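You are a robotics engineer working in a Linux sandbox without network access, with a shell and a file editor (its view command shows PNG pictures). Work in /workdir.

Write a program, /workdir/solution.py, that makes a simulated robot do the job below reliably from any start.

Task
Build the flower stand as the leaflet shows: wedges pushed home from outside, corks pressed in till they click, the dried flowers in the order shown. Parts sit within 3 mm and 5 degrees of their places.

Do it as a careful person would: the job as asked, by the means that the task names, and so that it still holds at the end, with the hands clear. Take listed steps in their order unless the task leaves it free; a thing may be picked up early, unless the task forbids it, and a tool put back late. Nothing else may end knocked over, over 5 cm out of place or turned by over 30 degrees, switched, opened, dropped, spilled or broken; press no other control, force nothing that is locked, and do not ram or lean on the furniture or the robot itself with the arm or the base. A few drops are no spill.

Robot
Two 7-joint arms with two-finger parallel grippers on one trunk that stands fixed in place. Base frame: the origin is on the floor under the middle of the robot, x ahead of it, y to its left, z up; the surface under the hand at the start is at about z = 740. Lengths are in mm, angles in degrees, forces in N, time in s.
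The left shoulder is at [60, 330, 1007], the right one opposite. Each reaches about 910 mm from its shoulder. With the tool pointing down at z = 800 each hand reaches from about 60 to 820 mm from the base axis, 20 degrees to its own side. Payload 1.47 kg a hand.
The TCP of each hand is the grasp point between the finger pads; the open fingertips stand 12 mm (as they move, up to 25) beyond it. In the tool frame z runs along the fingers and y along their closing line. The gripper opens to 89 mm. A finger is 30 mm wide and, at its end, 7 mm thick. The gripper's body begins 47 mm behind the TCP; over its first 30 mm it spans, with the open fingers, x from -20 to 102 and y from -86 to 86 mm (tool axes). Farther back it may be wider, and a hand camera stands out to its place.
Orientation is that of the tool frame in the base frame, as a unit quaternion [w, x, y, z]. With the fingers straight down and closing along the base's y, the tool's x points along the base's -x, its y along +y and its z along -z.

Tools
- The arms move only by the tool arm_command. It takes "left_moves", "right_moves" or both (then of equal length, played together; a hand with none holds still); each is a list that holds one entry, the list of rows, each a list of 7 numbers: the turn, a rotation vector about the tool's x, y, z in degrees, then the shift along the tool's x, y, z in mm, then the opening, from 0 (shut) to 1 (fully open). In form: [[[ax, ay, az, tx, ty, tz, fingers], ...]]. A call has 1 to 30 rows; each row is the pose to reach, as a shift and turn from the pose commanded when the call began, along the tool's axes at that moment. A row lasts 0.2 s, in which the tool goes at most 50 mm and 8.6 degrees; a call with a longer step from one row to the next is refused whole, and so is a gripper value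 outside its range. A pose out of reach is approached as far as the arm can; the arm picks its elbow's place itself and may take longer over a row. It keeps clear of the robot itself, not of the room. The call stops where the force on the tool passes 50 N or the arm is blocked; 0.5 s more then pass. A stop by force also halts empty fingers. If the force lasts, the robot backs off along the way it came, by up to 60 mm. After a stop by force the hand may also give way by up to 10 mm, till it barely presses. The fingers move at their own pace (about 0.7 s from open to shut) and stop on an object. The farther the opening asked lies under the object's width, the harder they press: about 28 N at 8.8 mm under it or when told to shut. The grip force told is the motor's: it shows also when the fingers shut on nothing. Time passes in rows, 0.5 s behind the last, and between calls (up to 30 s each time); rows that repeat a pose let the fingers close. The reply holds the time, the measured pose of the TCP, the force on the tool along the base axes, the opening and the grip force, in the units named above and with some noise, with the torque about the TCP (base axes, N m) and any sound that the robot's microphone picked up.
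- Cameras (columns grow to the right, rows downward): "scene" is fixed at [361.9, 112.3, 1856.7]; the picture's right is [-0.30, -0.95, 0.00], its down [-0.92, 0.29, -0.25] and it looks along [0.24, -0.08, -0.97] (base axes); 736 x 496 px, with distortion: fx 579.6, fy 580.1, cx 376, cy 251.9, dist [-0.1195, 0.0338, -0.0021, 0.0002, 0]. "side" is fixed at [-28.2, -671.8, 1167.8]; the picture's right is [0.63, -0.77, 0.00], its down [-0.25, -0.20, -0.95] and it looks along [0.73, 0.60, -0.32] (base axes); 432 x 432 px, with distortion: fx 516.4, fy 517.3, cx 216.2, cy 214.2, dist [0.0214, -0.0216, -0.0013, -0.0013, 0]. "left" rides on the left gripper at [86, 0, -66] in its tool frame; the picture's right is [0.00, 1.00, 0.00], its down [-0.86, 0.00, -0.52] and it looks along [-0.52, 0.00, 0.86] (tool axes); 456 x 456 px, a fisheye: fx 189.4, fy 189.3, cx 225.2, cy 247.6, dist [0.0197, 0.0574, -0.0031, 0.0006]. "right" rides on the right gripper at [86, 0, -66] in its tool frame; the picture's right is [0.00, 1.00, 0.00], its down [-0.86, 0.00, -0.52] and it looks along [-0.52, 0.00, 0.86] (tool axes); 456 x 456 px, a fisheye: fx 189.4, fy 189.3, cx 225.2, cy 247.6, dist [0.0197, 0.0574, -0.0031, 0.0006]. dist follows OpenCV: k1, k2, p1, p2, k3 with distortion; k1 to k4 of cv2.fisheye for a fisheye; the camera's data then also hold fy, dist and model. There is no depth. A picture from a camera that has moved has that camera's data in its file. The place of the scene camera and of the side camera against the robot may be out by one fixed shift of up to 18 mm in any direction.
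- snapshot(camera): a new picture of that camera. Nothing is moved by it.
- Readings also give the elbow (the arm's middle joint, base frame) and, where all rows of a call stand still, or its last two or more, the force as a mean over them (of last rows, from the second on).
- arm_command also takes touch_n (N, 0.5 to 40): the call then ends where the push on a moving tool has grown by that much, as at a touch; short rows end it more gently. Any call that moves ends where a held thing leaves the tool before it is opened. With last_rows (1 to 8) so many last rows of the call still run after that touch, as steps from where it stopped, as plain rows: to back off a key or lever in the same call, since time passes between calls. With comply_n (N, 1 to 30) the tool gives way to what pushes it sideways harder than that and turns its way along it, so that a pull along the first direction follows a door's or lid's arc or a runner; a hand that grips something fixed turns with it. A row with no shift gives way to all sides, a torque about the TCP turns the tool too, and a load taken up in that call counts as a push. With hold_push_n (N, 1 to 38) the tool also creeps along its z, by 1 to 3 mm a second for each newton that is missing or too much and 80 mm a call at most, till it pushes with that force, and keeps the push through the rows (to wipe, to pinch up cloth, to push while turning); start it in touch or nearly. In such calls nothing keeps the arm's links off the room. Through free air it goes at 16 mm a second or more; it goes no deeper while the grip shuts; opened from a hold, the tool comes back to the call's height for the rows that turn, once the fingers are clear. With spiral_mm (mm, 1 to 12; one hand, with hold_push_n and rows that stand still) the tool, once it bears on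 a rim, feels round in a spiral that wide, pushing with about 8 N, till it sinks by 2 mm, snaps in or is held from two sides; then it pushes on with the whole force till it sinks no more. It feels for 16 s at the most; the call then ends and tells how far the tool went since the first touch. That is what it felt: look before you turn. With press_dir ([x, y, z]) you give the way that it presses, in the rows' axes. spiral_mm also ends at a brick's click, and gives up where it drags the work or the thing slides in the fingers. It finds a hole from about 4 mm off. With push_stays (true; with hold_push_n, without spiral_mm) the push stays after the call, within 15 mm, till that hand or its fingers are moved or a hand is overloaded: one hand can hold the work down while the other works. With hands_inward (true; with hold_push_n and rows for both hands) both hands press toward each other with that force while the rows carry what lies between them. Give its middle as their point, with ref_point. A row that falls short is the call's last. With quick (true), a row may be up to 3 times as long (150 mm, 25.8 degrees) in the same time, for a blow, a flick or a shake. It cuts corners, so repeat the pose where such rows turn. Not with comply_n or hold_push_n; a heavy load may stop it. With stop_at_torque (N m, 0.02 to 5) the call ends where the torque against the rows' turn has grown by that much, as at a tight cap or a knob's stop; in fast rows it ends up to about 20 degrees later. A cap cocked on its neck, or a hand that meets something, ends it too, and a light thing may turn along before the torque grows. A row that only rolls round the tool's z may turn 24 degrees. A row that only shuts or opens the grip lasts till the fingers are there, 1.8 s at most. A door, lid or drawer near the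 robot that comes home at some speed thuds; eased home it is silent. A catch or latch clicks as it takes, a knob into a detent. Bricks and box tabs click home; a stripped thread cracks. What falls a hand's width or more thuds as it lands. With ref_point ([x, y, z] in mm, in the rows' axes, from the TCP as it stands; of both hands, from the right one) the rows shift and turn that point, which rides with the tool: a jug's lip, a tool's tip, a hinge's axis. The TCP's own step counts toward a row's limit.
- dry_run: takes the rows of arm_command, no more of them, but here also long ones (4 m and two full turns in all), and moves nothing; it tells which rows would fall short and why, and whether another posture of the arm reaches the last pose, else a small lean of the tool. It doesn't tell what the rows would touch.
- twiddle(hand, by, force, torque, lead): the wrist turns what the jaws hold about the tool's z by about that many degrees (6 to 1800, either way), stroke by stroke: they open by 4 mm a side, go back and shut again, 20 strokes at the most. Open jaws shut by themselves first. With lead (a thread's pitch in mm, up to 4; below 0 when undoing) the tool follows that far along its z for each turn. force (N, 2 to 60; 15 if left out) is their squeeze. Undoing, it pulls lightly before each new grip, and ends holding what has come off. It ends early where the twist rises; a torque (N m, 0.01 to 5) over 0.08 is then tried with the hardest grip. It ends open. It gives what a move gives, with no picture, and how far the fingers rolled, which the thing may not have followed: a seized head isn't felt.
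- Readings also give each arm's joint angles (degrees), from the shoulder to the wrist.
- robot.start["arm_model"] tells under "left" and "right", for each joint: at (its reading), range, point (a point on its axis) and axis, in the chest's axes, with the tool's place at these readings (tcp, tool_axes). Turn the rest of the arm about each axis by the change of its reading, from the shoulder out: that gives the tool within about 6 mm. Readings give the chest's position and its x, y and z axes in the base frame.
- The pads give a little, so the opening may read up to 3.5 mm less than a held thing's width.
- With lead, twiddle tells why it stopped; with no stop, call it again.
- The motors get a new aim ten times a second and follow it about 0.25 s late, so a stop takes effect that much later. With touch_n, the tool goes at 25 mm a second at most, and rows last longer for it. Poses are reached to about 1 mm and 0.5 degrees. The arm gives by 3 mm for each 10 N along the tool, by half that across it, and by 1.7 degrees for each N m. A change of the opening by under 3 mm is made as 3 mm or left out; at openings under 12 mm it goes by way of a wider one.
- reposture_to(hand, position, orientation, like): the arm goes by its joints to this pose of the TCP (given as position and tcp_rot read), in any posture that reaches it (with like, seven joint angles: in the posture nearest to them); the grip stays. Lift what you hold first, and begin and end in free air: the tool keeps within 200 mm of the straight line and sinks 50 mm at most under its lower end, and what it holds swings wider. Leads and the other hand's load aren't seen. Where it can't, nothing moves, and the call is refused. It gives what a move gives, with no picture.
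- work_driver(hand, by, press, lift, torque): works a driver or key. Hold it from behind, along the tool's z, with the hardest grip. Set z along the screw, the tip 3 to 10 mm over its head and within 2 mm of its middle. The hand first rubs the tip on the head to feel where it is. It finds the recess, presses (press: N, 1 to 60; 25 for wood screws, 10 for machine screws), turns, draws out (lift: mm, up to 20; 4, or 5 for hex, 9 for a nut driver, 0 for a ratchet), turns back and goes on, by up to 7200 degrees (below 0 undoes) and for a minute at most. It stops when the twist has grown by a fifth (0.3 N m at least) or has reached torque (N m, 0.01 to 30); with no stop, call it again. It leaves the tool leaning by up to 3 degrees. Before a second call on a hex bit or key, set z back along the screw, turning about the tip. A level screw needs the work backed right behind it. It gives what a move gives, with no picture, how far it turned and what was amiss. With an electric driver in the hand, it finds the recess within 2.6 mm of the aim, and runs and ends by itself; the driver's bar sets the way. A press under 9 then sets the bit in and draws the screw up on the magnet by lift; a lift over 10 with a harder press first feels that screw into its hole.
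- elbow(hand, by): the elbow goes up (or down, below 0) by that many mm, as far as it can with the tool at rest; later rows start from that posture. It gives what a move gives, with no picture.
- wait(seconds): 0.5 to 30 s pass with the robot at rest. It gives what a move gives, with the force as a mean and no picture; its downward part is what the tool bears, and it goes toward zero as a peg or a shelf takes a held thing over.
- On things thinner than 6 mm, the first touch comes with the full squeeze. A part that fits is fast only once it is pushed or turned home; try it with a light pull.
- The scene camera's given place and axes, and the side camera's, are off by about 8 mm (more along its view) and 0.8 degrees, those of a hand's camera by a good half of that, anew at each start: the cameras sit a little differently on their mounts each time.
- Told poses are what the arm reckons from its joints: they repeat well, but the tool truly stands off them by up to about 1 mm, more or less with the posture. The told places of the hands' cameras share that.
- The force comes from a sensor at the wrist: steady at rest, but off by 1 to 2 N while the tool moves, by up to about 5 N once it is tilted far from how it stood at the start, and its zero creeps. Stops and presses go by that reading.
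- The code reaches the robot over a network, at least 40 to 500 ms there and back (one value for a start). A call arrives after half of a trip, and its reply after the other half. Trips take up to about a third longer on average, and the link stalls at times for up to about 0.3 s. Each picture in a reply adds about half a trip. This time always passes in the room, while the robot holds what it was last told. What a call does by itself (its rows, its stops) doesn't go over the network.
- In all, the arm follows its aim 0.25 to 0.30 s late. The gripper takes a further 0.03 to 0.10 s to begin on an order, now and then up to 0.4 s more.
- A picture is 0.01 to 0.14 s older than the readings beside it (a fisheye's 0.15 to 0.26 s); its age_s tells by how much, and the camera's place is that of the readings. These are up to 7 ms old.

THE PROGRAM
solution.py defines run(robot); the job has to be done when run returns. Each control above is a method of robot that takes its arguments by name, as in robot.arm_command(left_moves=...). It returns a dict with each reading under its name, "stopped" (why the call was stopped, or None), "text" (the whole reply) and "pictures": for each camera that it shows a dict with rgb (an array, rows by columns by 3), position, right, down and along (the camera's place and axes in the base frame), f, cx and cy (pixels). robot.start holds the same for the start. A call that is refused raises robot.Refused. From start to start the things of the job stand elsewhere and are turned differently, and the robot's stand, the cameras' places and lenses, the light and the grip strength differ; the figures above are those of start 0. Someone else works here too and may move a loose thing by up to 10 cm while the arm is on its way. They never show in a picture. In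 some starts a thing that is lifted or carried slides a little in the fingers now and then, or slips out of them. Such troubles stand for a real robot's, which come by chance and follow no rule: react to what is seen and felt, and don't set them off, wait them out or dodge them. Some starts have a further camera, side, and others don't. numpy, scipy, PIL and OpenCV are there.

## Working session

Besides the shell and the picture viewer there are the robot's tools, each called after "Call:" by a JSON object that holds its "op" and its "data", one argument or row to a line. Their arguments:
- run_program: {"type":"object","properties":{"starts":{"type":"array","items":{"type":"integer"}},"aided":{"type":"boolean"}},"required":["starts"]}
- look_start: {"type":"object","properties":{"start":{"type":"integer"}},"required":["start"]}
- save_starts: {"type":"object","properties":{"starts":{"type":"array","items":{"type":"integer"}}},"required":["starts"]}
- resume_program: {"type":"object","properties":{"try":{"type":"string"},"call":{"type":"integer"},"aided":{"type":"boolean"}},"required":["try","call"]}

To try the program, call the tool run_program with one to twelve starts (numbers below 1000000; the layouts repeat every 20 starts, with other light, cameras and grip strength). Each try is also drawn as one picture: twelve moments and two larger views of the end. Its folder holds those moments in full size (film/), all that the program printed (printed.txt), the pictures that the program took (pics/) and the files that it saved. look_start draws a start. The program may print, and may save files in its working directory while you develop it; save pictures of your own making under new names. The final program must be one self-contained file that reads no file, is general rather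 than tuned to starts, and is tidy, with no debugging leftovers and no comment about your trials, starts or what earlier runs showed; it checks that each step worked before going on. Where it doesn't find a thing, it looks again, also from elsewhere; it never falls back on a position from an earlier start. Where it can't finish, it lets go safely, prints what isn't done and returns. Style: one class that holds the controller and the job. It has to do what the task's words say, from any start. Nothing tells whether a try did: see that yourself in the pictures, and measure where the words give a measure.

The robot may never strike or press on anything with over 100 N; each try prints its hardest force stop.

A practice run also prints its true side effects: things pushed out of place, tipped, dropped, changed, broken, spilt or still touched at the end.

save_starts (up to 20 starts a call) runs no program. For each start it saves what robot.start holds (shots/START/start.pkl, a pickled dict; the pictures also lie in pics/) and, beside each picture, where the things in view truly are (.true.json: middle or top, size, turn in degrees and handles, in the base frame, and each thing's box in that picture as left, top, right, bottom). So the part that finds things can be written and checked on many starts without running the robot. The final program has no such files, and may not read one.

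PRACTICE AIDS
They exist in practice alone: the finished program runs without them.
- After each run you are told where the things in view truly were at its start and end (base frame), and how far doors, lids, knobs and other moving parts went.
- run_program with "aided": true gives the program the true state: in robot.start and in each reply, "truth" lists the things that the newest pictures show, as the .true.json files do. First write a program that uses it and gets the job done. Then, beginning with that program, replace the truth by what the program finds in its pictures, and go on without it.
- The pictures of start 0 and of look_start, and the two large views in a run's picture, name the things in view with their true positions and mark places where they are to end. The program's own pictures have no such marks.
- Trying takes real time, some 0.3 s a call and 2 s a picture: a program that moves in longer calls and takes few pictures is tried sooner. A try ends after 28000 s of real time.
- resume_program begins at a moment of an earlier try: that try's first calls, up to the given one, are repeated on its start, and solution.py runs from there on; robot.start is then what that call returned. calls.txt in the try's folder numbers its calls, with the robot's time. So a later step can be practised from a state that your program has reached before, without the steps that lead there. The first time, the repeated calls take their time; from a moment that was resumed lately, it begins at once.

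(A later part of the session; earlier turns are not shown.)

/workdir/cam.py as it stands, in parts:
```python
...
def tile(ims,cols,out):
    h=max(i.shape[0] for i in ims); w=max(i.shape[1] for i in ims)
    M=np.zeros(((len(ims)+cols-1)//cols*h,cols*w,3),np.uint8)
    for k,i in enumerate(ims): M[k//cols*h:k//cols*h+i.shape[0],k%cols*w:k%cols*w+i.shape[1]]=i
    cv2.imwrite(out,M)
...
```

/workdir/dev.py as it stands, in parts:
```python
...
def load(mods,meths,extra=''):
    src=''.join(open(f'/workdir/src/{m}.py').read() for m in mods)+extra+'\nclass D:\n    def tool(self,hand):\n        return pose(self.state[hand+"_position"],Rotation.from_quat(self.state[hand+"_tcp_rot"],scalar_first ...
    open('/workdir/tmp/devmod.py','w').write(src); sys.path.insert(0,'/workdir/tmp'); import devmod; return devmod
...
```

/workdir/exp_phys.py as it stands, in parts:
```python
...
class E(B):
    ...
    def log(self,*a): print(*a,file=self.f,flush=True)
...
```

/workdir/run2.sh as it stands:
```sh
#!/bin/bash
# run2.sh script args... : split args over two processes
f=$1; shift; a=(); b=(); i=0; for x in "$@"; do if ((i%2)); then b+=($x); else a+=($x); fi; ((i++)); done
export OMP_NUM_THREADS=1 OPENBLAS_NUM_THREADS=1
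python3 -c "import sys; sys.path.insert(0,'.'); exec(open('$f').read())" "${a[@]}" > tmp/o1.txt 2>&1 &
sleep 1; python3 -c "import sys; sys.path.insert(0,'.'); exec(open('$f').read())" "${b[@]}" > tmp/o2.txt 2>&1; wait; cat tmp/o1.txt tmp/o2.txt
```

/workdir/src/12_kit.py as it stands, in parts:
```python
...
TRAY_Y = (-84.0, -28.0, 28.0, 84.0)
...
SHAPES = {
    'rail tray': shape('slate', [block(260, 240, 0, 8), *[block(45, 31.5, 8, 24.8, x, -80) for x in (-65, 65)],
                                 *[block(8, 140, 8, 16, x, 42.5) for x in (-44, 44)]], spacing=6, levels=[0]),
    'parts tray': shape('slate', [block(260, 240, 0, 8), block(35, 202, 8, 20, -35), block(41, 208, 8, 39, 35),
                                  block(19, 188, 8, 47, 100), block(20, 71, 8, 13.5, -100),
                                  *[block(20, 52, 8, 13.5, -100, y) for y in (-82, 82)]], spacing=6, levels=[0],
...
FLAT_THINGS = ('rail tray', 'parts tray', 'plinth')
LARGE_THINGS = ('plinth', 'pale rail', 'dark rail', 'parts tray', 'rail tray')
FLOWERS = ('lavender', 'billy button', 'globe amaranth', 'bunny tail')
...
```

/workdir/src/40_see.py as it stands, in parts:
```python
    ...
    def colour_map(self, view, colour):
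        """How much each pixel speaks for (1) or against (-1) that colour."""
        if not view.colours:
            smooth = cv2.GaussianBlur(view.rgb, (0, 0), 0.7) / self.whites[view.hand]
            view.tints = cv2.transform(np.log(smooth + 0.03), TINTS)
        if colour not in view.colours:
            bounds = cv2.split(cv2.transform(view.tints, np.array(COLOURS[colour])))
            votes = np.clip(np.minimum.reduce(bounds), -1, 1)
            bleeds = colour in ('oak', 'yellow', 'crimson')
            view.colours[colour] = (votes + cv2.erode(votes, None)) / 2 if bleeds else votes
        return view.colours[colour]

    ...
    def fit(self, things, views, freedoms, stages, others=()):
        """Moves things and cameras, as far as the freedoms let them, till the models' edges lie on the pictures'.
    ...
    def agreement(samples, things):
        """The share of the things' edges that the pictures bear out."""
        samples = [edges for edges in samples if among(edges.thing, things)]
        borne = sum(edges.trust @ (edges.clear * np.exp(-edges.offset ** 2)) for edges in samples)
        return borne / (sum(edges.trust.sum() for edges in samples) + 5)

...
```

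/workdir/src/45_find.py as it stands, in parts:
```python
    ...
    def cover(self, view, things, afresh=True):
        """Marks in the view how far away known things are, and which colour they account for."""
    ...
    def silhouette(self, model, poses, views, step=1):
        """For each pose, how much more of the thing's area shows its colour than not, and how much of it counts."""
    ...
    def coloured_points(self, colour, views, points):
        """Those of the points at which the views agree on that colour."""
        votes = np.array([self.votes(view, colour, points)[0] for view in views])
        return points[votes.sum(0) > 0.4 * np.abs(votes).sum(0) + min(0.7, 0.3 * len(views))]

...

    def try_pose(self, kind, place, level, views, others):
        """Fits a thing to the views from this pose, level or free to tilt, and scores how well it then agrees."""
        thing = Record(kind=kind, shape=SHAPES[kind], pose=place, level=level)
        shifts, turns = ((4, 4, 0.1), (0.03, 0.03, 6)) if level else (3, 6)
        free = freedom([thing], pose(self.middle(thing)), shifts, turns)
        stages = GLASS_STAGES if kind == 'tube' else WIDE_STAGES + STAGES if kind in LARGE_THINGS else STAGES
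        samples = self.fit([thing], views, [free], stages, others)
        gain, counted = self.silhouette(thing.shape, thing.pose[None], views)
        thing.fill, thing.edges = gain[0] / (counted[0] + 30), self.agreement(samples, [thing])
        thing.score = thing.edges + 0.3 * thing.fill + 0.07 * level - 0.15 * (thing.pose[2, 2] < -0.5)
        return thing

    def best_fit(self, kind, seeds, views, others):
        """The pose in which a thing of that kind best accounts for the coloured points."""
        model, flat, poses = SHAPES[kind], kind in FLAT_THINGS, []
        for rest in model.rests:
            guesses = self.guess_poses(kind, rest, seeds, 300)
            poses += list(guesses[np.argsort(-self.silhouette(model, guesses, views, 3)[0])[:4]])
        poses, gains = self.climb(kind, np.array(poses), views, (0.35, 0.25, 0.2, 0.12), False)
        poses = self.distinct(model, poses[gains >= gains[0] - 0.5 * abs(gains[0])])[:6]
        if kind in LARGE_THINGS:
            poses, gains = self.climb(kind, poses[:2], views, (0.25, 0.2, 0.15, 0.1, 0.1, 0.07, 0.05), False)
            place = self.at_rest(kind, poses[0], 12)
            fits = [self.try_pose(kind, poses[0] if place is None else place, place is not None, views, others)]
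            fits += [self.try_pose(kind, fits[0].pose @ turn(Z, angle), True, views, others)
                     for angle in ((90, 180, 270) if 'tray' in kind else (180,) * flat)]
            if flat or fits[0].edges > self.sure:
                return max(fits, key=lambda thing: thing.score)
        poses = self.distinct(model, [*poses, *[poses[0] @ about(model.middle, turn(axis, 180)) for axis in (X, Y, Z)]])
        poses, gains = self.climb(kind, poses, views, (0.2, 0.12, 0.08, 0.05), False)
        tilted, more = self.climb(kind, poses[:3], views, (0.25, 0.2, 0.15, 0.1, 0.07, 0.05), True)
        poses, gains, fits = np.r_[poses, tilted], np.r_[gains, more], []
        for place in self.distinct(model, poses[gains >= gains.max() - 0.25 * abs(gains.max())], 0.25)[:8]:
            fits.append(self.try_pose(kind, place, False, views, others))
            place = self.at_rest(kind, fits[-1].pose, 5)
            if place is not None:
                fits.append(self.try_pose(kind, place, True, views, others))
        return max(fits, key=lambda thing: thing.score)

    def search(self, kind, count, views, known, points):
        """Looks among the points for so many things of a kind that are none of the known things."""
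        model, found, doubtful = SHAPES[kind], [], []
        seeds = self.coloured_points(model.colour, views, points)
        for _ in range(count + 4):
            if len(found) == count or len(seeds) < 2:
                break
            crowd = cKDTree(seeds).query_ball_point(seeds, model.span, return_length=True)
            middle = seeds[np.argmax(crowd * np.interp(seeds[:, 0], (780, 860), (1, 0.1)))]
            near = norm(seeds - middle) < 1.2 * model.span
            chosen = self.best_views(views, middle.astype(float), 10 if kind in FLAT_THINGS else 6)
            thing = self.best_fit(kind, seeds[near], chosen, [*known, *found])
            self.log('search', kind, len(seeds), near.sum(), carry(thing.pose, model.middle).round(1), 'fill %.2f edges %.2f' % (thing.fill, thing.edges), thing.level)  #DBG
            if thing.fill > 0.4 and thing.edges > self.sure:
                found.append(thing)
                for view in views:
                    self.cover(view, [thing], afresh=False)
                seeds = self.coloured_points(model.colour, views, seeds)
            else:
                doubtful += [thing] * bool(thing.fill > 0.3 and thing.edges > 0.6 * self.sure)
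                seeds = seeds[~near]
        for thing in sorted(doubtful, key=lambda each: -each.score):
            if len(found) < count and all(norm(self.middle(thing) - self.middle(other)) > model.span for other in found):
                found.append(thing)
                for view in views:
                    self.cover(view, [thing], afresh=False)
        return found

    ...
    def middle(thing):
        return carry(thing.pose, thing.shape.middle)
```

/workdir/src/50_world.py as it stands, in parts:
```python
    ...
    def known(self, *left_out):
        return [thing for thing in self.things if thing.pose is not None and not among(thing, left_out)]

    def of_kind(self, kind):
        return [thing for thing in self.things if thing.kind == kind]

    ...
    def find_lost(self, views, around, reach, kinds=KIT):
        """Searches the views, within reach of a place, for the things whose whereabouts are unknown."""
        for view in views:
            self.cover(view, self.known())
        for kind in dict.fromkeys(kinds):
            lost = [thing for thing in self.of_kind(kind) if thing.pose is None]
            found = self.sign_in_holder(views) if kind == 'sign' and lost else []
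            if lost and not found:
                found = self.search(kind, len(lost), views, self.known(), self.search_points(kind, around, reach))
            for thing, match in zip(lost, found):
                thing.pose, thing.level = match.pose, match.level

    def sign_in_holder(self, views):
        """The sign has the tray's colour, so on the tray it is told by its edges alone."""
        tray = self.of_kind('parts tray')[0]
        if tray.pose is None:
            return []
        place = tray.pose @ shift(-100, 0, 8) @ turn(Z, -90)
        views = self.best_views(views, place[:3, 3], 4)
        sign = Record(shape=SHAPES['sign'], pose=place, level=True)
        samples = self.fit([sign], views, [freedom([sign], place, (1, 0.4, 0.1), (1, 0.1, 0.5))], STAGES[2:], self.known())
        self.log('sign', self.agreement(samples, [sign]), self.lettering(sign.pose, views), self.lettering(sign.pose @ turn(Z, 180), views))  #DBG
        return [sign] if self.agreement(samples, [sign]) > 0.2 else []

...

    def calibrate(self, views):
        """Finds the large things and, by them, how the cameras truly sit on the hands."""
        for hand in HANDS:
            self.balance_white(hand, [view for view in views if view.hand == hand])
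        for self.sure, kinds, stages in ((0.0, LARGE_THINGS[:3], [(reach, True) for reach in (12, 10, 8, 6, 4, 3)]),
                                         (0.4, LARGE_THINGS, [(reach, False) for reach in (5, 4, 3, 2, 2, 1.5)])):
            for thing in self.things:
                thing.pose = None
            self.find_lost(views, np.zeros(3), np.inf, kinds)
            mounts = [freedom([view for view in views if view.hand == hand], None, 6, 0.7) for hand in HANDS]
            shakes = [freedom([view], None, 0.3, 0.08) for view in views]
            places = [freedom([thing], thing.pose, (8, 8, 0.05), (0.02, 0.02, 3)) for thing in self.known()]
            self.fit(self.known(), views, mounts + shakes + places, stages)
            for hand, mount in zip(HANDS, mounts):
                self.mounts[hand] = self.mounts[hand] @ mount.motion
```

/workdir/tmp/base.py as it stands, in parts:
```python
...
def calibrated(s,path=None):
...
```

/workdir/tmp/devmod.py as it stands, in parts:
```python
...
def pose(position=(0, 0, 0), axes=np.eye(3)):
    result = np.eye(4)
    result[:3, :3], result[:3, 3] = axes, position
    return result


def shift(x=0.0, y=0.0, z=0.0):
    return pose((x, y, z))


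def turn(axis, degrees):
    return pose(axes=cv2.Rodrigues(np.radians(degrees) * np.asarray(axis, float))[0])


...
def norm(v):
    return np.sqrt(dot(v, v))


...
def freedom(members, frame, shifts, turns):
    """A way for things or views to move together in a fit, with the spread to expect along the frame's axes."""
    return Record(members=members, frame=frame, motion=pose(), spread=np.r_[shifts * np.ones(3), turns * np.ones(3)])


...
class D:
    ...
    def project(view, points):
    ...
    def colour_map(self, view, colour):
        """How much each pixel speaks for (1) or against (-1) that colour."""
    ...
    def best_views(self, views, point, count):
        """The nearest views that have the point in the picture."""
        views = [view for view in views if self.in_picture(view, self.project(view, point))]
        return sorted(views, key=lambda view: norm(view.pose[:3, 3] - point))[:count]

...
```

```bash
cd /workdir; for s in 0 3 15 1 16 9; do echo == $s; grep -E "wedge|billy|bunny|sign" tmp/det$s.txt; done; grep -E "pale|tray" tmp/det9.txt; cat tmp/v7.py | head -40
```

```text
== 0
search billy button 23 23 [ 702.8 -184.   879. ] fill 0.37 edges 0.50 True
search bunny tail 34 31 [ 702.8 -239.4  884.8] fill 0.77 edges 0.55 False
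search wedge 335 247 [776.2 386.9 762.3] fill 0.88 edges 0.53 False
search wedge 110 59 [760.9 371.2 762.6] fill 0.80 edges 0.43 False
sign 0.4997496823875825 0.0 0.15992856
== 3
search billy button 18 18 [ 702.7 -284.3  879. ] fill 0.38 edges 0.40 True
search bunny tail 35 31 [ 702.9 -339.4  888. ] fill 0.78 edges 0.52 False
search wedge 19 19 [ 453.2 -269.8  743. ] fill 0.65 edges 0.40 True
sign 0.478265048334427 0.0 0.12741792
== 15
search billy button 19 19 [702.7 -84.5 879. ] fill 0.39 edges 0.45 True
search bunny tail 40 37 [ 701.3 -140.2  886. ] fill 0.77 edges 0.46 True
search wedge 76 76 [613.6 -30.2 743. ] fill 0.85 edges 0.63 True
sign 0.5069141931155 0.0 0.15867043
== 1
search billy button 13 13 [ 703.2 -134.3  879. ] fill 0.28 edges 0.46 True
search bunny tail 37 35 [ 703.  -188.7  887.6] fill 0.78 edges 0.50 False
search wedge 72 63 [ 594.  -178.2  758. ] fill 0.62 edges 0.38 True
search wedge 9 9 [ 630.7 -357.1  750. ] fill 0.09 edges 0.56 True
sign 0.49900640198371976 0.0 0.14163344
== 16
search billy button 10 10 [ 704.1 -184.6  879. ] fill 0.27 edges 0.47 True
search bunny tail 43 40 [ 704.  -239.1  886.3] fill 0.81 edges 0.50 False
search wedge 217 208 [ 459.  -192.6  751. ] fill 0.79 edges 0.30 True
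search wedge 9 7 [ 459.1 -192.6  751. ] fill 0.78 edges 0.30 True
search wedge 2 2 [ 456.7 -173.2  747.1] fill 0.82 edges 0.50 False
sign 0.44304423858985137 0.0 0.12904042
== 9
search billy button 25 25 [ 702.6 -184.4  879. ] fill 0.43 edges 0.47 True
search bunny tail 1041 124 [515.  301.9 761.5] fill 0.95 edges 0.21 True
search bunny tail 917 114 [561.4 326.7 761.5] fill 0.95 edges 0.12 True
search bunny tail 803 109 [475.6 325.7 761.5] fill 0.92 edges 0.18 True
search bunny tail 694 101 [607.2 305.8 761.5] fill 0.91 edges 0.20 True
search bunny tail 593 76 [475.5 294.6 761.5] fill 0.67 edges 0.21 True
search wedge 123 83 [ 454.7 -391.3  743. ] fill 0.84 edges 0.64 True
search wedge 40 40 [ 672.8 -299.5  755.4] fill 0.37 edges 0.41 True
sign 0.5000756914984118 0.0 0.15538883
search pale rail 77 24 [811.9  58.8 761. ] fill 0.16 edges 0.16 True
search pale rail 53 17 [ 265.9 -158.5  745. ] fill -1.15 edges 0.06 True
search pale rail 36 15 [586.7 329.8 745. ] fill -0.06 edges 0.18 True
search pale rail 21 20 [ 859.8 -149.1  761. ] fill 0.43 edges 0.17 True
search pale rail 94 38 [603.8 323.4 761. ] fill 0.03 edges 0.50 True
search pale rail 56 18 [ 281.2 -167.5  756.6] fill -1.10 edges 0.09 False
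search pale rail 38 14 [804.1  58.6 778.4] fill 0.03 edges 0.19 False
search pale rail 24 21 [ 840.  -120.9  785.6] fill 0.40 edges 0.21 False
search pale rail 3 3 [ 280.2 -163.7  744. ] fill -1.13 edges 0.05 False
search parts tray 427 289 [ 599.6 -269.8  763.4] fill 0.87 edges 0.41 True
search rail tray 153 153 [534.9 258.  752.4] fill 0.36 edges 0.07 True
search pale rail 100 38 [559.7 320.2 761.1] fill 0.12 edges 0.78 True
search pale rail 62 19 [ 274.9 -163.5  752.8] fill -1.12 edges 0.08 False
search pale rail 43 16 [809.5  70.8 765.7] fill 0.13 edges 0.17 False
search pale rail 27 23 [ 848.5 -122.3  779. ] fill 0.46 edges 0.22 False
search pale rail 4 4 [ 281.7 -167.5  758.2] fill -1.11 edges 0.11 False
search rail tray 155 155 [543.9 292.4 752.4] fill 0.09 edges 0.14 True
import pickle,cv2,sys,numpy as np
sys.path.insert(0,'.')
from cam import *
sh=pickle.load(open('runs/003_start0/shots.pkl','rb'))
ims=[]
def add(pic,c,half):
    im=virt(pic,c,half,400); ims.append(np.clip(im*(215/np.percentile(im,97)),0,255).astype(np.uint8))
for i,c,h in ((12,(739,157,794),70),(13,(739,157,794),70),(20,(457,-296,750),32),(21,(457,-296,750),32),(22,(645,-412,752),45),(23,(645,-412,752),45),(24,(645,-412,752),45)): add(sh[i][1],c,h)
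sh=pickle.load(open('runs/007_start60/shots.pkl','rb'))
for i in (0,1,4,5): add(sh[i][1],(635,-298,845),36)
add(sh[1][1],(565,-242,765),30)
for c,h in (((701,-184,878),22),((702,-240,886),28),((702,-296,890),32)): add(sh[7][1],c,h)
tile(ims,5,'tmp/a.png')
```

```bash
cd /workdir; cat > tmp/v8.py <<'E'
exec(open('tmp/base.py').read())
ims=[]
def crop(d,V,c,col,r,k=0):
    c=np.array(c,float); v=d.best_views(V,c,3)[k]; u=d.project(v,c); sc=260/(2*r); M=np.array([[sc,0,-(u[0]-r)*sc],[0,sc,-(u[1]-r)*sc]])
    a=cv2.warpAffine(v.lens['rgb'][...,::-1],M,(260,260),flags=cv2.INTER_CUBIC); b=cv2.warpAffine(((d.colour_map(v,col)+1)*127).astype(np.uint8),M,(260,260))
    p=tuple(u.astype(int)[::-1]); print(c,v.lens['rgb'][p],v.tints[p],d.whites[v.hand])
    ims.extend([a,cv2.cvtColor(b,cv2.COLOR_GRAY2BGR)])
d,V,th=calibrated(9); crop(d,V,(559,338,766),'oak',100); crop(d,V,(559,338,766),'oak',100,1); crop(d,V,(559,250,748),'slate',130)
d,V,th=calibrated(1); crop(d,V,(703,-134,871),'yellow',30); crop(d,V,(630,-357,750),'walnut',30); crop(d,V,(630,-357,750),'walnut',30,1)
d,V,th=calibrated(15); crop(d,V,(460,-283,743),'walnut',40); crop(d,V,(460,-283,743),'walnut',40,1)
d,V,th=calibrated(3); crop(d,V,(466,-316,757),'walnut',40)
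tile(ims,6,'tmp/a.png')
E
./run2.sh tmp/v8.py 0 | head -9
```

```text
[559. 338. 766.] [254 235 181] [0.2  0.09 0.27] [195.89 183.26 171.03]
[559. 338. 766.] [255 255 205] [0.09 0.11 0.35] [195.89 183.26 171.03]
[559. 250. 748.] [145 149 155] [-0.19 -0.   -0.17] [195.89 183.26 171.03]
[ 703. -134.  871.] [135 118  49] [ 1.21  0.41 -0.47] [169.11 177.3  183.88]
[ 630. -357.  750.] [77 64 56] [ 0.32 -0.04 -0.92] [169.11 177.3  183.88]
[ 630. -357.  750.] [69 63 62] [ 0.14 -0.03 -0.91] [169.11 177.3  183.88]
[ 460. -283.  743.] [115 101  87] [ 0.2  -0.02 -0.53] [181.12 179.31 167.76]
[ 460. -283.  743.] [97 75 57] [ 0.33 -0.03 -0.7 ] [181.12 179.31 167.76]
[ 466. -316.  757.] [80 63 53] [ 0.38 -0.04 -1.01] [186.9  191.77 192.7 ]
```

View /workdir/tmp/a.png

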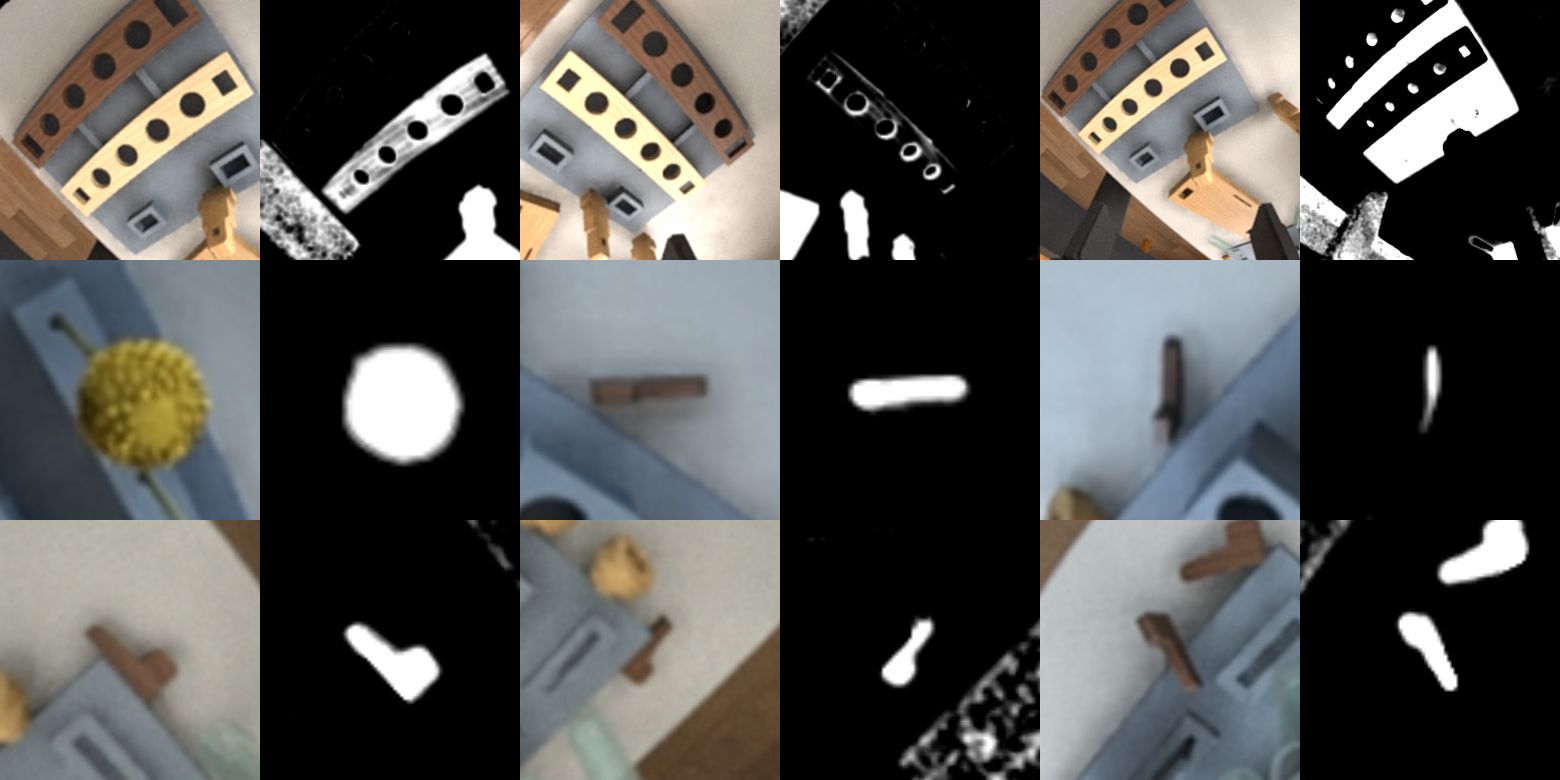

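```bash
cd /workdir; cat > tmp/v8.py <<'E'
exec(open('tmp/base.py').read())
ims=[]
def crop(d,V,c,col,r,k=0):
    c=np.array(c,float); v=d.best_views(V,c,6)[k]; u=d.project(v,c); sc=200/(2*r); M=np.array([[sc,0,-(u[0]-r)*sc],[0,sc,-(u[1]-r)*sc]])
    a=cv2.warpAffine(v.lens['rgb'][...,::-1],M,(200,200),flags=cv2.INTER_CUBIC); b=cv2.warpAffine(((d.colour_map(v,col)+1)*127).astype(np.uint8),M,(200,200))
    p=tuple(u.astype(int)[::-1]); print(c,v.lens['rgb'][p],v.tints[p],norm(v.pose[:3,3]-c).round())
    ims.extend([a,cv2.cvtColor(b,cv2.COLOR_GRAY2BGR)])
d,V,th=calibrated(1); 
for k in range(4): crop(d,V,(703,-134,871),'yellow',30,k)
for k in range(4): crop(d,V,(630,-357,750),'walnut',25,k)
d,V,th=calibrated(3)
for k in range(4): crop(d,V,(466,-316,757),'walnut',25,k)
tile(ims,8,'tmp/a.png')
E
./run2.sh tmp/v8.py 0 | head -12
```

```text
[ 703. -134.  871.] [135 118  49] [ 1.21  0.41 -0.47] 160.0
[ 703. -134.  871.] [138 127  86] [ 0.56  0.15 -0.32] 278.0
[ 703. -134.  871.] [75 61 22] [ 1.01  0.28 -0.95] 297.0
[ 703. -134.  871.] [132 112  44] [ 1.06  0.33 -0.45] 378.0
[ 630. -357.  750.] [77 64 56] [ 0.32 -0.04 -0.92] 277.0
[ 630. -357.  750.] [69 63 62] [ 0.14 -0.03 -0.91] 327.0
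[ 630. -357.  750.] [54 58 66] [-0.1  -0.03 -0.86] 393.0
[ 630. -357.  750.] [59 53 50] [ 0.15 -0.03 -0.93] 435.0
[ 466. -316.  757.] [80 63 53] [ 0.38 -0.04 -1.01] 278.0
[ 466. -316.  757.] [80 61 49] [ 0.44 -0.04 -1.05] 334.0
[ 466. -316.  757.] [147 164 165] [-0.08  0.04 -0.12] 351.0
[ 466. -316.  757.] [64 53 48] [ 0.25 -0.03 -1.08] 392.0
```

View /workdir/tmp/a.png

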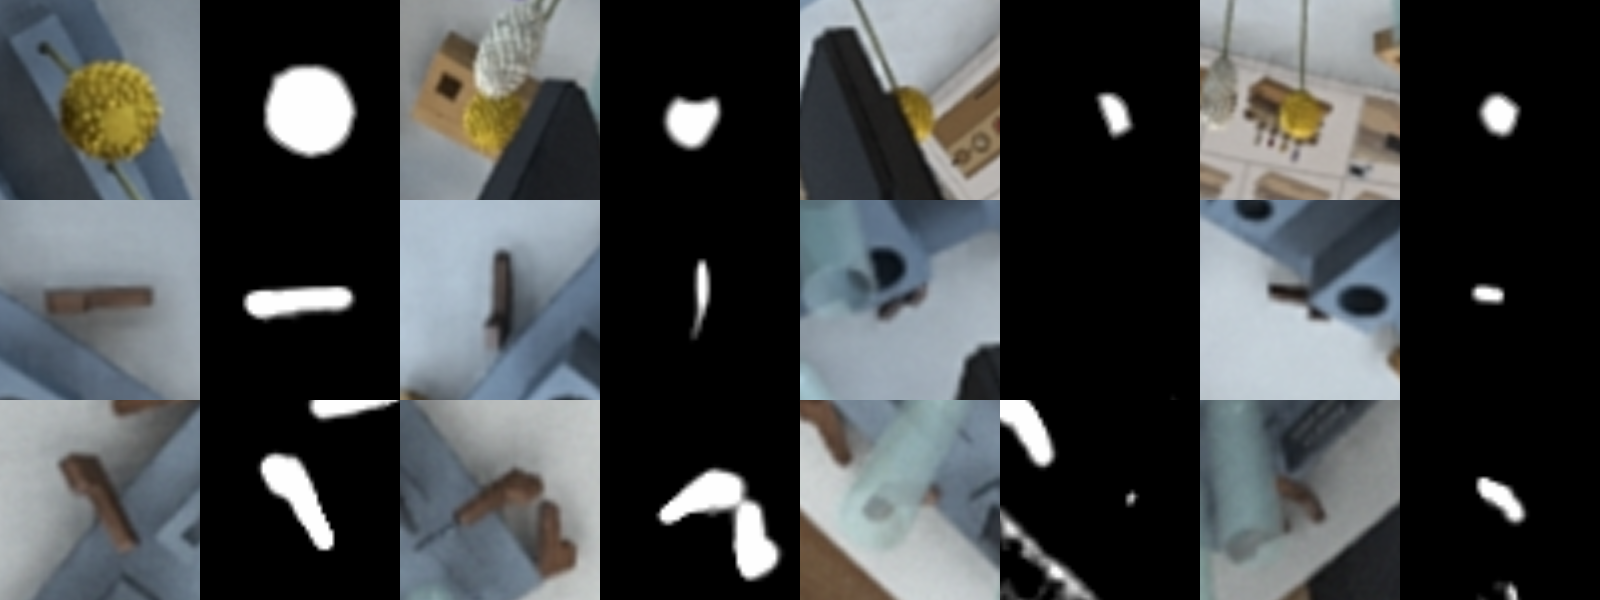

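```bash
cd /workdir; python3 - <<'E'
p='src/40_see.py'; s=open(p).read()
s=s.replace("""            view.tints = cv2.transform(np.log(smooth + 0.03), TINTS)
""","""            red, green, blue = cv2.split(np.log(smooth + 0.03))
            unclipped = np.maximum(red, green + np.minimum(green - blue, 0.2))
            view.tints = cv2.transform(cv2.merge([np.where(view.rgb[..., 0] > 248, unclipped, red), green, blue]), TINTS)
""")
s=s.replace("""            bleeds = colour in ('oak', 'yellow', 'crimson')
            view.colours[colour] = (votes + cv2.erode(votes, None)) / 2 if bleeds else votes
""","""            view.colours[colour] = (votes + cv2.erode(votes, None)) / 2 if colour == 'oak' else votes
""")
open(p,'w').write(s)
p='src/45_find.py'; s=open(p).read()
s=s.replace("0.4 * np.abs(votes).sum(0) + min(0.7, 0.3 * len(views))","0.3 * np.abs(votes).sum(0) + min(0.55, 0.25 * len(views))")
a=s.index("    def try_pose("); b=s.index("    def best_fit(")
s=s[:a]+'''    def rate(self, thing, views, free, stages, others):
        """Fits a thing to the views, and notes how well its edges and its colour then agree with them."""
        thing.edges = self.agreement(self.fit([thing], views, [free], stages, others), [thing])
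        gain, counted = self.silhouette(thing.shape, thing.pose[None], views)
        thing.fill = gain[0] / (counted[0] + 30)
        thing.score = thing.edges + 0.3 * thing.fill + 0.07 * thing.level - 0.15 * (thing.pose[2, 2] < -0.5)
        return thing

    def try_pose(self, kind, place, level, views, others):
        """Fits a thing to the views from this pose, level or free to tilt."""
        thing = Record(kind=kind, shape=SHAPES[kind], pose=place, level=level)
        shifts, turns = ((4, 4, 0.1), (0.03, 0.03, 6)) if level else (3, 6)
        stages = GLASS_STAGES if kind == 'tube' else WIDE_STAGES + STAGES if kind in LARGE_THINGS else STAGES
        return self.rate(thing, views, freedom([thing], pose(self.middle(thing)), shifts, turns), stages, others)

'''+s[b:]
open(p,'w').write(s)
p='src/12_kit.py'; s=open(p).read()
a=s.index("LARGE_THINGS =")
s=s[:a]+'''LARGE_THINGS = ('plinth', 'pale rail', 'rail tray', 'dark rail', 'parts tray')
FLOWERS = ('lavender', 'billy button', 'globe amaranth', 'bunny tail')
KIT = (*LARGE_THINGS, 'post', 'post', *FLOWERS, *['tube'] * 4, *['cork'] * 4, 'wedge', 'wedge', 'sign')

# Where things lie against others in the kit as it is laid out.
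LAID_OUT = {'rail tray': ('pale rail', [shift(z=-16), shift(z=-16) @ turn(Z, 180)]),
            'dark rail': ('rail tray', [shift(0, 85, 16)]),
            'sign': ('parts tray', [shift(-100, 0, 8) @ turn(Z, -90)]),
            **{flower: ('parts tray', [shift(100, y, 8) for y in TRAY_Y]) for flower in FLOWERS}}
'''
open(p,'w').write(s)
p='src/50_world.py'; s=open(p).read()
s=s.replace("found = self.sign_in_holder(views) if kind == 'sign' and lost else []","found = self.as_laid_out(kind, views) if lost and kind in LAID_OUT else []")
a=s.index("    def sign_in_holder("); b=s.index("    def calibrate(")
s=s[:a]+'''    def as_laid_out(self, kind, views):
        """The thing in its place on the tray, if the views show it there."""
        holder, places = LAID_OUT[kind]
        holder, fits = self.of_kind(holder)[0], []
        for place in places * (holder.pose is not None):
            thing = Record(kind=kind, shape=SHAPES[kind], pose=holder.pose @ place, level=kind not in FLOWERS)
            if thing.level:
                free, stages = freedom([thing], thing.pose, (1, 0.6, 0.1), (0.1, 0.05, 0.5)), STAGES[2:]
            else:
                free, stages = freedom([thing], thing.pose @ shift(z=25), 0.3, (2, 2, 0.1)), STAGES
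            fits.append(self.rate(thing, self.best_views(views, self.middle(thing), 5), free, stages, self.known()))
            self.log('laid out', kind, 'fill %.2f edges %.2f' % (thing.fill, thing.edges))  #DBG
        found = sorted([thing for thing in fits if thing.edges > 0.22 and (thing.fill > 0.2 or kind == 'sign')],
                       key=lambda thing: -thing.score)[:1]
        for view in views:
            self.cover(view, found, afresh=False)
        return found

'''+s[b:]
s=s.replace("LARGE_THINGS[:3]","LARGE_THINGS[:2]")
open(p,'w').write(s)
E
./run2.sh tmp/det.py 0 1 3 5 7 9 12 14 15 16 17 18; grep -h -E "laid out (rail|dark|sign)" tmp/det{0,1,9,15}.txt;  grep -h -E "laid out" tmp/det1.txt | tail -17
```

```text
0: 3.9s 6.7s
3: 3.7s 6.3s | wedge e2.2 y0 t90(-19)L
7: 3.4s 4.9s
12: 2.9s 8.7s | dark rail e2.0 y-0 t0(+0)L
15: 3.9s 9.0s
17: 3.9s 8.6s
1: 4.0s 6.4s | wedge LOST
5: 3.9s 6.3s
9: 4.4s 6.8s | wedge LOST
14: 3.6s 6.6s
16: 4.0s 7.2s | wedge e4.1 y0 t90(-8)L | wedge LOST
18: 7.1s 7.0s | pale rail e43.8 y-0 t0(+0)L | rail tray e42.7 y180 t0(+0)L | wedge e1.4 y0 t18(+5)L | wedge e1.4 y-1 t18(+4)L
laid out rail tray fill 0.39 edges 0.49
laid out rail tray fill 0.31 edges 0.41
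laid out dark rail fill 0.59 edges 0.69
laid out sign fill -0.79 edges 0.51
laid out rail tray fill 0.31 edges 0.31
laid out rail tray fill 0.41 edges 0.36
laid out dark rail fill 0.67 edges 0.56
laid out sign fill -0.67 edges 0.48
laid out rail tray fill 0.40 edges 0.36
laid out rail tray fill 0.44 edges 0.42
laid out dark rail fill 0.69 edges 0.67
laid out sign fill -0.70 edges 0.52
laid out rail tray fill 0.44 edges 0.41
laid out rail tray fill 0.38 edges 0.34
laid out dark rail fill 0.67 edges 0.65
laid out sign fill -0.82 edges 0.51
laid out lavender fill -1.04 edges 0.36
laid out lavender fill 0.82 edges 0.57
laid out lavender fill -1.04 edges 0.38
laid out lavender fill -1.16 edges 0.38
laid out billy button fill -1.07 edges 0.44
laid out billy button fill -1.00 edges 0.36
laid out billy button fill -1.02 edges 0.43
laid out billy button fill 0.46 edges 0.49
laid out globe amaranth fill 0.66 edges 0.61
laid out globe amaranth fill -1.00 edges 0.38
laid out globe amaranth fill -1.02 edges 0.46
laid out globe amaranth fill -1.13 edges 0.50
laid out bunny tail fill -1.08 edges 0.50
laid out bunny tail fill -1.00 edges 0.43
laid out bunny tail fill 0.76 edges 0.50
laid out bunny tail fill -1.13 edges 0.52
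laid out sign fill -0.67 edges 0.48
```

```bash
cd /workdir; python3 - <<'E'
p='src/45_find.py'; s=open(p).read()
s=s.replace("""            fits += [self.try_pose(kind, fits[0].pose @ turn(Z, angle), True, views, others)
                     for angle in ((90, 180, 270) if 'tray' in kind else (180,) * flat)]
""","""            fits += [self.try_pose(kind, fits[0].pose @ other, fits[0].level, views, others)
                     for other in LOOK_ALIKES[kind.split()[-1]]]
""")
s=s.replace("if flat or fits[0].edges > self.sure:","if flat or max(thing.edges for thing in fits) > self.sure:")
s=s.replace("if thing.fill > 0.4 and thing.edges > self.sure:","if thing.fill > 0.3 and thing.edges > self.sure:")
s=s.replace("bool(thing.fill > 0.3 and thing.edges > 0.6 * self.sure)","bool(thing.fill > 0 and thing.edges + 0.1 * thing.fill > 0.8 * self.sure)")
open(p,'w').write(s)
p='src/12_kit.py'; s=open(p).read()
a=s.index("LARGE_THINGS =")
s=s[:a]+'''LARGE_THINGS = ('plinth', 'pale rail', 'dark rail', 'rail tray', 'parts tray')
FLOWERS = ('lavender', 'billy button', 'globe amaranth', 'bunny tail')
KIT = (*LARGE_THINGS, 'post', 'post', *FLOWERS, *['tube'] * 4, *['cork'] * 4, 'wedge', 'wedge', 'sign')

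# Poses that are easily taken for each other, and where things lie against others in the kit as it is laid out.
LOOK_ALIKES = {'plinth': [turn(Z, 180)], 'rail': [shift(-44), shift(44)], 'tray': [turn(Z, 90 * k) for k in (1, 2, 3)]}
LAID_OUT = {'dark rail': ('pale rail', [turn(Z, angle) @ shift(0, 85) for angle in (0, 180)]),
            'rail tray': ('dark rail', [turn(Z, angle) @ shift(0, -85, -16) for angle in (0, 180)]),
            'sign': ('parts tray', [shift(-100, 0, 8) @ turn(Z, -90)]),
            **{flower: ('parts tray', [shift(100, y, 8) for y in TRAY_Y]) for flower in FLOWERS}}
'''
open(p,'w').write(s)
E
./run2.sh tmp/det.py 0 1 3 5 7 9 12 14 15 16 17 18; grep -E "wedge" tmp/det{1,9,16}.txt; grep -E "rail" tmp/det{12,18}.txt
```

```text
0: 4.3s 7.1s
3: 4.3s 6.2s | wedge e2.3 y0 t90(-19)L
7: 4.4s 6.9s
12: 4.0s 8.8s | dark rail e2.0 y-0 t0(+0)L
15: 3.2s 7.2s
17: 4.1s 8.8s
1: 4.3s 8.3s
5: 4.3s 6.5s
9: 5.2s 7.8s | wedge e8.1 y0 t0(+0)L
14: 4.2s 5.5s
16: 3.3s 7.6s | wedge e0.6 y0 t91(-7)F | wedge LOST
18: 4.4s 6.3s | wedge e1.4 y0 t18(+5)L | wedge e1.4 y-1 t18(+4)L
tmp/det1.txt:search wedge 115 97 [ 594.1 -178.2  758. ] fill 0.72 edges 0.39 True
tmp/det1.txt:search wedge 18 18 [ 630.7 -357.1  750. ] fill 0.10 edges 0.56 True
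tmp/det9.txt:search wedge 143 99 [ 454.6 -391.2  743. ] fill 0.84 edges 0.64 True
tmp/det9.txt:search wedge 44 44 [ 672.3 -298.9  750. ] fill 0.39 edges 0.40 True
tmp/det16.txt:search wedge 248 239 [ 459.1 -192.6  751. ] fill 0.78 edges 0.30 True
tmp/det16.txt:search wedge 9 7 [ 459.1 -192.6  751. ] fill 0.78 edges 0.30 True
tmp/det16.txt:search wedge 2 2 [ 456.6 -173.3  746.9] fill 0.83 edges 0.48 False
tmp/det12.txt:search pale rail 215 112 [612.  201.8 761. ] fill 0.64 edges 0.38 True
tmp/det12.txt:search pale rail 236 113 [613.8 203.8 760.9] fill 0.66 edges 0.78 True
tmp/det12.txt:laid out dark rail fill -1.00 edges 0.20
tmp/det12.txt:laid out dark rail fill 0.64 edges 0.67
tmp/det12.txt:laid out rail tray fill 0.83 edges 0.57
tmp/det12.txt:laid out rail tray fill -0.93 edges 0.13
tmp/det18.txt:search pale rail 173 106 [575.9 311.3 761. ] fill 0.38 edges 0.26 True
tmp/det18.txt:search pale rail 176 110 [576.3 312.7 761. ] fill 0.52 edges 0.66 True
tmp/det18.txt:laid out dark rail fill 0.58 edges 0.58
tmp/det18.txt:laid out dark rail fill -1.00 edges 0.19
tmp/det18.txt:laid out rail tray fill 0.81 edges 0.45
tmp/det18.txt:laid out rail tray fill -0.87 edges 0.08
```

```bash
cd /workdir; cat runs/007_start60/log.txt | cut -c1-230 | head -70; grep -h -o -E "[0-9] [0-9.]+ [a-zA-Z][^{]*" runs/007_start*/log.txt | sed -E 's/^[0-9] [0-9.]+ //; s/[0-9.]+/N/g' | sort | uniq -c | sort -rn | head; python3 - <<'E'
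import pickle
sh=pickle.load(open('runs/007_start60/shots.pkl','rb'))
c,p,s,t=sh[3]; print({k:v for k,v in p.items() if k!='rgb'}); print({k:v for k,v in s.items() if k not in('truth','text')}); print(s['text'])
E
```

```text
  3 tube at        t11 r p [ 528.8 -336.   844.4] err [-0.2  0.  -0.4] [-0.1 -0.1 -0.2] F [0.4, -0.2, 0.1] w 44.7 0.0  
  4 grip           t13 r p [ 529.  -336.2  844.8] err [ 0.  -0.2 -0. ] [-0.1 -0.1 -0.2] F [0.3, 0.0, 0.1] w 24.7 28.2  
  8 touch          t22 r p [ 635.2 -298.   844.7] err [0.2 0.  2.9] [-0.  0. -0.] F [0.3, -0.2, 0.4] w 24.7 28.0  (right hand): the force on the tool changed by as much as was asked; the commanded pose now lies on the row's line, 
  9 grip           t23 r p [ 635.2 -297.9  844.7] err [0.1 0.1 0.2] [0. 0. 0.] F [0.3, -0.2, 0.1] w 41.6 0.0  
      truth glass tube [779.0, -112.0, 752.0] 127.0 90 rel [-219.4  135.8  752. ]
      truth glass tube [458.0, -356.0, 786.0] 140.0 0 rel [ 74.3 412.  786. ]
      truth glass tube [636.0, -298.0, 794.0] -16.0 0 rel [-96.6 335.7 794. ]
      truth glass tube [530.0, -444.0, 753.0] 178.0 90 rel [ -6.5 492.  753. ]
 16 cork at        t32 r p [ 564.8 -241.8  779.6] err [-0.2  0.2 -0. ] [0.1 0.1 0.1] F [-0.2, 0.0, 0.2] w 46.3 0.0  
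 18 grip           t34 r p [ 565.  -241.6  784.3] err [0.  0.4 1.7] [0.1 0.1 0.1] F [-1.5, -0.4, 3.6] w 27.6 27.9  
 22 hover          t39 r p [ 635.8 -298.   883.8] err [-0.2  0.   0.2] [-0.   0.  -0.2] F [-0.3, 0.0, -0.3] w 27.6 27.3  
 24 touch          t42 r p [ 636.1 -297.6  866.8] err [0.1 0.4 4.2] [-0.   0.1 -0.2] F [-0.1, -0.1, 0.1] w 27.6 27.4  (right hand): the force on the tool changed by as much as was asked; the commanded pose now lies on the row's li
 26 held cork push8 t44 r p [ 636.9 -297.5  866.6] err [ 0.8  0.1 -0.1] [ 0.2 -0.2  0. ] F [-1.6, 0.0, 8.3] w 27.6 27.1  
 28 grip           t46 r p [ 636.  -297.8  865.2] err [-0.9 -0.3 -1.4] [-0.1  0.1 -0. ] F [-0.1, 0.0, -0.1] w 46.0 0.1  
 31 grip           t49 r p [ 635.7 -297.9  890.6] err [-1.2 -0.4 -1. ] [-0.1  0.1 -0. ] F [-0.3, -0.2, 0.0] w 0.0 22.4  
 32 touch top      t51 r p [ 635.6 -298.2  876.4] err [-1.3 -0.7  9.8] [-0.1  0.1 -0. ] F [0.0, 0.1, 0.6] w 0.0 22.2  (right hand): the force on the tool changed by as much as was asked; the commanded pose now lies on the row's li
 33 cork push8     t53 r p [ 637.2 -298.1  876.2] err [1.6 0.1 0.1] [ 0.3 -0.3  0.1] F [-0.7, -0.2, 8.1] w 0.0 22.3  
 34 cork push14    t55 r p [ 637.9 -298.1  876. ] err [ 0.6 -0.   4.3] [ 0.  -0.1 -0.1] F [-2.4, -0.5, 13.6] w 0.0 22.1  
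 35 cork push20    t56 r p [ 639.1 -298.3  875.7] err [ 0.7 -0.3  7.2] [ 0.2 -0.2 -0. ] F [-2.7, -1.6, 19.1] w 0.0 22.0  
 36 cork push26    t58 r p [ 640.8 -298.8  875.1] err [ 1.2 -0.8  9.9] [ 0.2 -0.3  0.1] F [-3.3, -1.4, 25.7] w 0.0 21.3  
 37 cork push32    t60 r p [ 642.  -299.2  875.4] err [ 0.5 -0.7 14.4] [0.2 0.1 0. ] F [-3.4, -2.3, 31.8] w 0.0 21.7  {'heard': 'snap'}
 38 cork push38    t62 r p [ 643.4 -299.2  875.3] err [ 0.7 -0.5 17.4] [ 0.2 -0.2 -0. ] F [-5.1, -2.2, 38.4] w 0.0 22.4  
 45 stem at        t72 r p [ 687.9 -183.9  843.8] err [-0.4  0.1 -0.1] [ 0.  0. -0.] F [0.0, -0.4, 0.1] w 30.7 0.1  
 46 grip           t73 r p [ 688.4 -183.8  843.9] err [0.1 0.2 0. ] [-0.1  0.1 -0.1] F [-0.1, 0.1, 0.1] w 2.9 25.0  
      truth billy button stem [700.0, -184.0, 935.0] -87.0 1 rel [-148.4  215.7  935. ]
 50 hover          t77 r p [ 623.6 -298.1  959.2] err [ 0.3 -0.1  0.3] [ 0.   0.1 -0. ] F [0.1, 0.6, 0.2] w 2.9 24.4  
      truth billy button stem [636.0, -299.0, 935.0] -87.0 1 rel [-96.7 336.7 935. ]
 52 down           t81 r p [ 623.  -297.8  885.6] err [-0.3  0.2 -0.3] [ 0.  0. -0.] F [0.1, -0.1, -0.1] w 2.9 24.3  
      truth billy button stem [635.0, -299.0, 861.0] -87.0 1 rel [-95.7 336.8 861. ]
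 54 grip           t83 r p [ 623.1 -297.9  885.9] err [-0.2  0.1  0. ] [ 0.   0.1 -0. ] F [-0.1, 0.1, 0.0] w 29.9 0.0  
      truth billy button stem [634.0, -298.0, 823.0] -101.0 6 rel [-94.6 335.9 823. ]
 59 sign at        t94 r p [ 499.4 -269.6  788.5] err [-0.6  0.4 -0. ] [ 0.1 -0.1  0.1] F [0.1, 0.2, -0.1] w 22.1 0.0  
 60 grip           t95 r p [ 499.5 -269.7  788.8] err [-0.5  0.3  0.3] [ 0.1 -0.1  0.1] F [-0.1, 0.3, -0.1] w 3.9 25.6  
 63 hover          t102 r p [578.8  83.4 806.7] err [-0.2 -0.4  0.2] [ 0.2  0.1 -0.2] F [-0.1, 0.1, -0.1] w 3.9 25.8  
      truth slate sign [579.0, 83.0, 780.0] 174.0 0 rel [-1.00e-01 -3.72e+01  7.80e+02]
 65 touch          t104 r p [579.1  83.9 802.7] err [ 0.2 -0.7 16.2] [ 0.2  0.1 -0.2] F [-0.4, 0.0, 0.3] w 3.9 25.8  (right hand): the force on the tool changed by as much as was asked; the commanded pose now lies on the row's lin
 66 spiral         t111 r p [574.1  84.4 792.4] err [ -5.1   0.5 -10.1] [-0.1 -0.2  0. ] F [-0.1, 0.2, -0.1] w 3.9 25.9  (right hand): it sank and bears again, or is held from two sides; the commanded pose is now the measured one 
 67 sign push10    t113 r p [575.   85.4 792.5] err [0.9 1.  0. ] [ 0.1 -0.  -0.1] F [-3.7, -2.4, 9.2] w 3.9 25.8  
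 68 sign push20    t115 r p [575.3  85.6 792.5] err [-0.4 -0.3  5.1] [0.2 0.2 0.1] F [-7.0, -5.6, 20.6] w 3.9 25.6  
 69 pull           t116 r p [572.9  84.1 792.6] err [-2.4 -1.5 -3.9] [-0.4 -0.2  0. ] F [0.5, 0.5, 0.4] w 3.9 25.7  
 70 back           t118 r p [573.1  84.4 792.5] err [-2.2 -1.2  0. ] [-0.3  0.  -0. ] F [-1.6, -0.8, 4.3] w 3.9 26.0  
 71 grip           t120 r p [573.1  84.3 792.4] err [-2.2 -1.3 -0.1] [-0.5 -0.2  0. ] F [0.2, 0.1, 0.0] w 22.1 0.1  
      truth slate sign [574.0, 84.0, 767.0] 174.0 0 rel [ -0.  -38.2 767. ]
[('reposture_to', 4.4, 16.6), ('reposture_to', 5.5, 25.2), ('arm_command', 1.5, 8.5), ('arm_command', 1.7, 11.6), ('arm_command', 1.4, 10.4), ('reposture_to', 2.1, 14.1), ('arm_command', 1.4, 10.2), ('arm_command', 3.6, 25.8), ('a
     24 rel [N  N N ]
     12 rel [-N N N ]
     10 rel [-N   N  N ]
      9 rel [N -N N ]
      9 rel [-N  N  N ]
      6 rel [-Ne-N  Ne+N  Ne+N]
      3 rel [ N N  N ]
      3 rel [ -N N  N ]
      3 rel [ -N  N  N ]
      3 rel [ -N  -N N ]
{'position': array([ 564.4, -346.6,  949.1]), 'right': array([-0.5748,  0.8183,  0.0014]), 'down': array([0.7009, 0.4915, 0.5168]), 'along': array([ 0.4222,  0.298 , -0.8561]), 'f': 189.4, 'cx': 225.2, 'cy': 247.6, 'fy': 189.3, 'dist': array([ 0.0197,  0.0574, -0.0031,  0.0006]), 'model': 'fisheye', 'age_s': 0.227}
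{'stopped': None, 'time': 39.4, 'left_position': [380.1, 330.1, 1080.5], 'left_tcp_rot': [0.0, 0.94, 0.342, 0.0], 'left_wrist_force': [-0.1, -0.1, 0.2], 'left_wrist_torque': [0.01, -0.02, -0.01], 'left_grip_width': 88.9, 'left_finger_force': 0.2, 'left_joint angles': [0.3, -30.8, -0.2, 126.7, -0.1, 84.0, 40.1], 'left_elbow': [-44.8, 331.0, 1285.9], 'right_position': [635.8, -298.0, 883.8], 'right_tcp_rot': [0.0, -0.302, 0.953, 0.0], 'right_wrist_force': [-0.3, 0.0, -0.3], 'right_wrist_torque': [0.01, -0.05, 0.01], 'right_grip_width': 27.6, 'right_finger_force': 27.3, 'right_joint angles': [4.8, 24.9, -1.9, 97.9, 1.0, 57.3, 147.5], 'right_elbow': [231.0, -317.1, 1251.0], "right joints allow a turn about the tool's z of": [30.0, -350.0], 'chest position': [-0.0, -0.2, 1007.0], 'chest axes': [[1.0, 0.0, 0.0], [0.0, 1.0, 0.0], [0.0, 0.0, 1.0]]}
time: 39.4
left_position: [380.1, 330.1, 1080.5]
left_tcp_rot: [0.0, 0.94, 0.342, 0.0]
left_wrist_force: [-0.1, -0.1, 0.2]
left_wrist_torque: [0.01, -0.02, -0.01]
left_grip_width: 88.9
left_finger_force: 0.2
left_joint angles: [0.3, -30.8, -0.2, 126.7, -0.1, 84.0, 40.1]
left_elbow: [-44.8, 331.0, 1285.9]
right_position: [635.8, -298.0, 883.8]
right_tcp_rot: [0.0, -0.302, 0.953, 0.0]
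right_wrist_force: [-0.3, 0.0, -0.3]
right_wrist_torque: [0.01, -0.05, 0.01]
right_grip_width: 27.6
right_finger_force: 27.3
right_joint angles: [4.8, 24.9, -1.9, 97.9, 1.0, 57.3, 147.5]
right_elbow: [231.0, -317.1, 1251.0]
right joints allow a turn about the tool's z of: [30.0, -350.0]
chest position: [-0.0, -0.2, 1007.0]
chest axes: [[1.0, 0.0, 0.0], [0.0, 1.0, 0.0], [0.0, 0.0, 1.0]]
```

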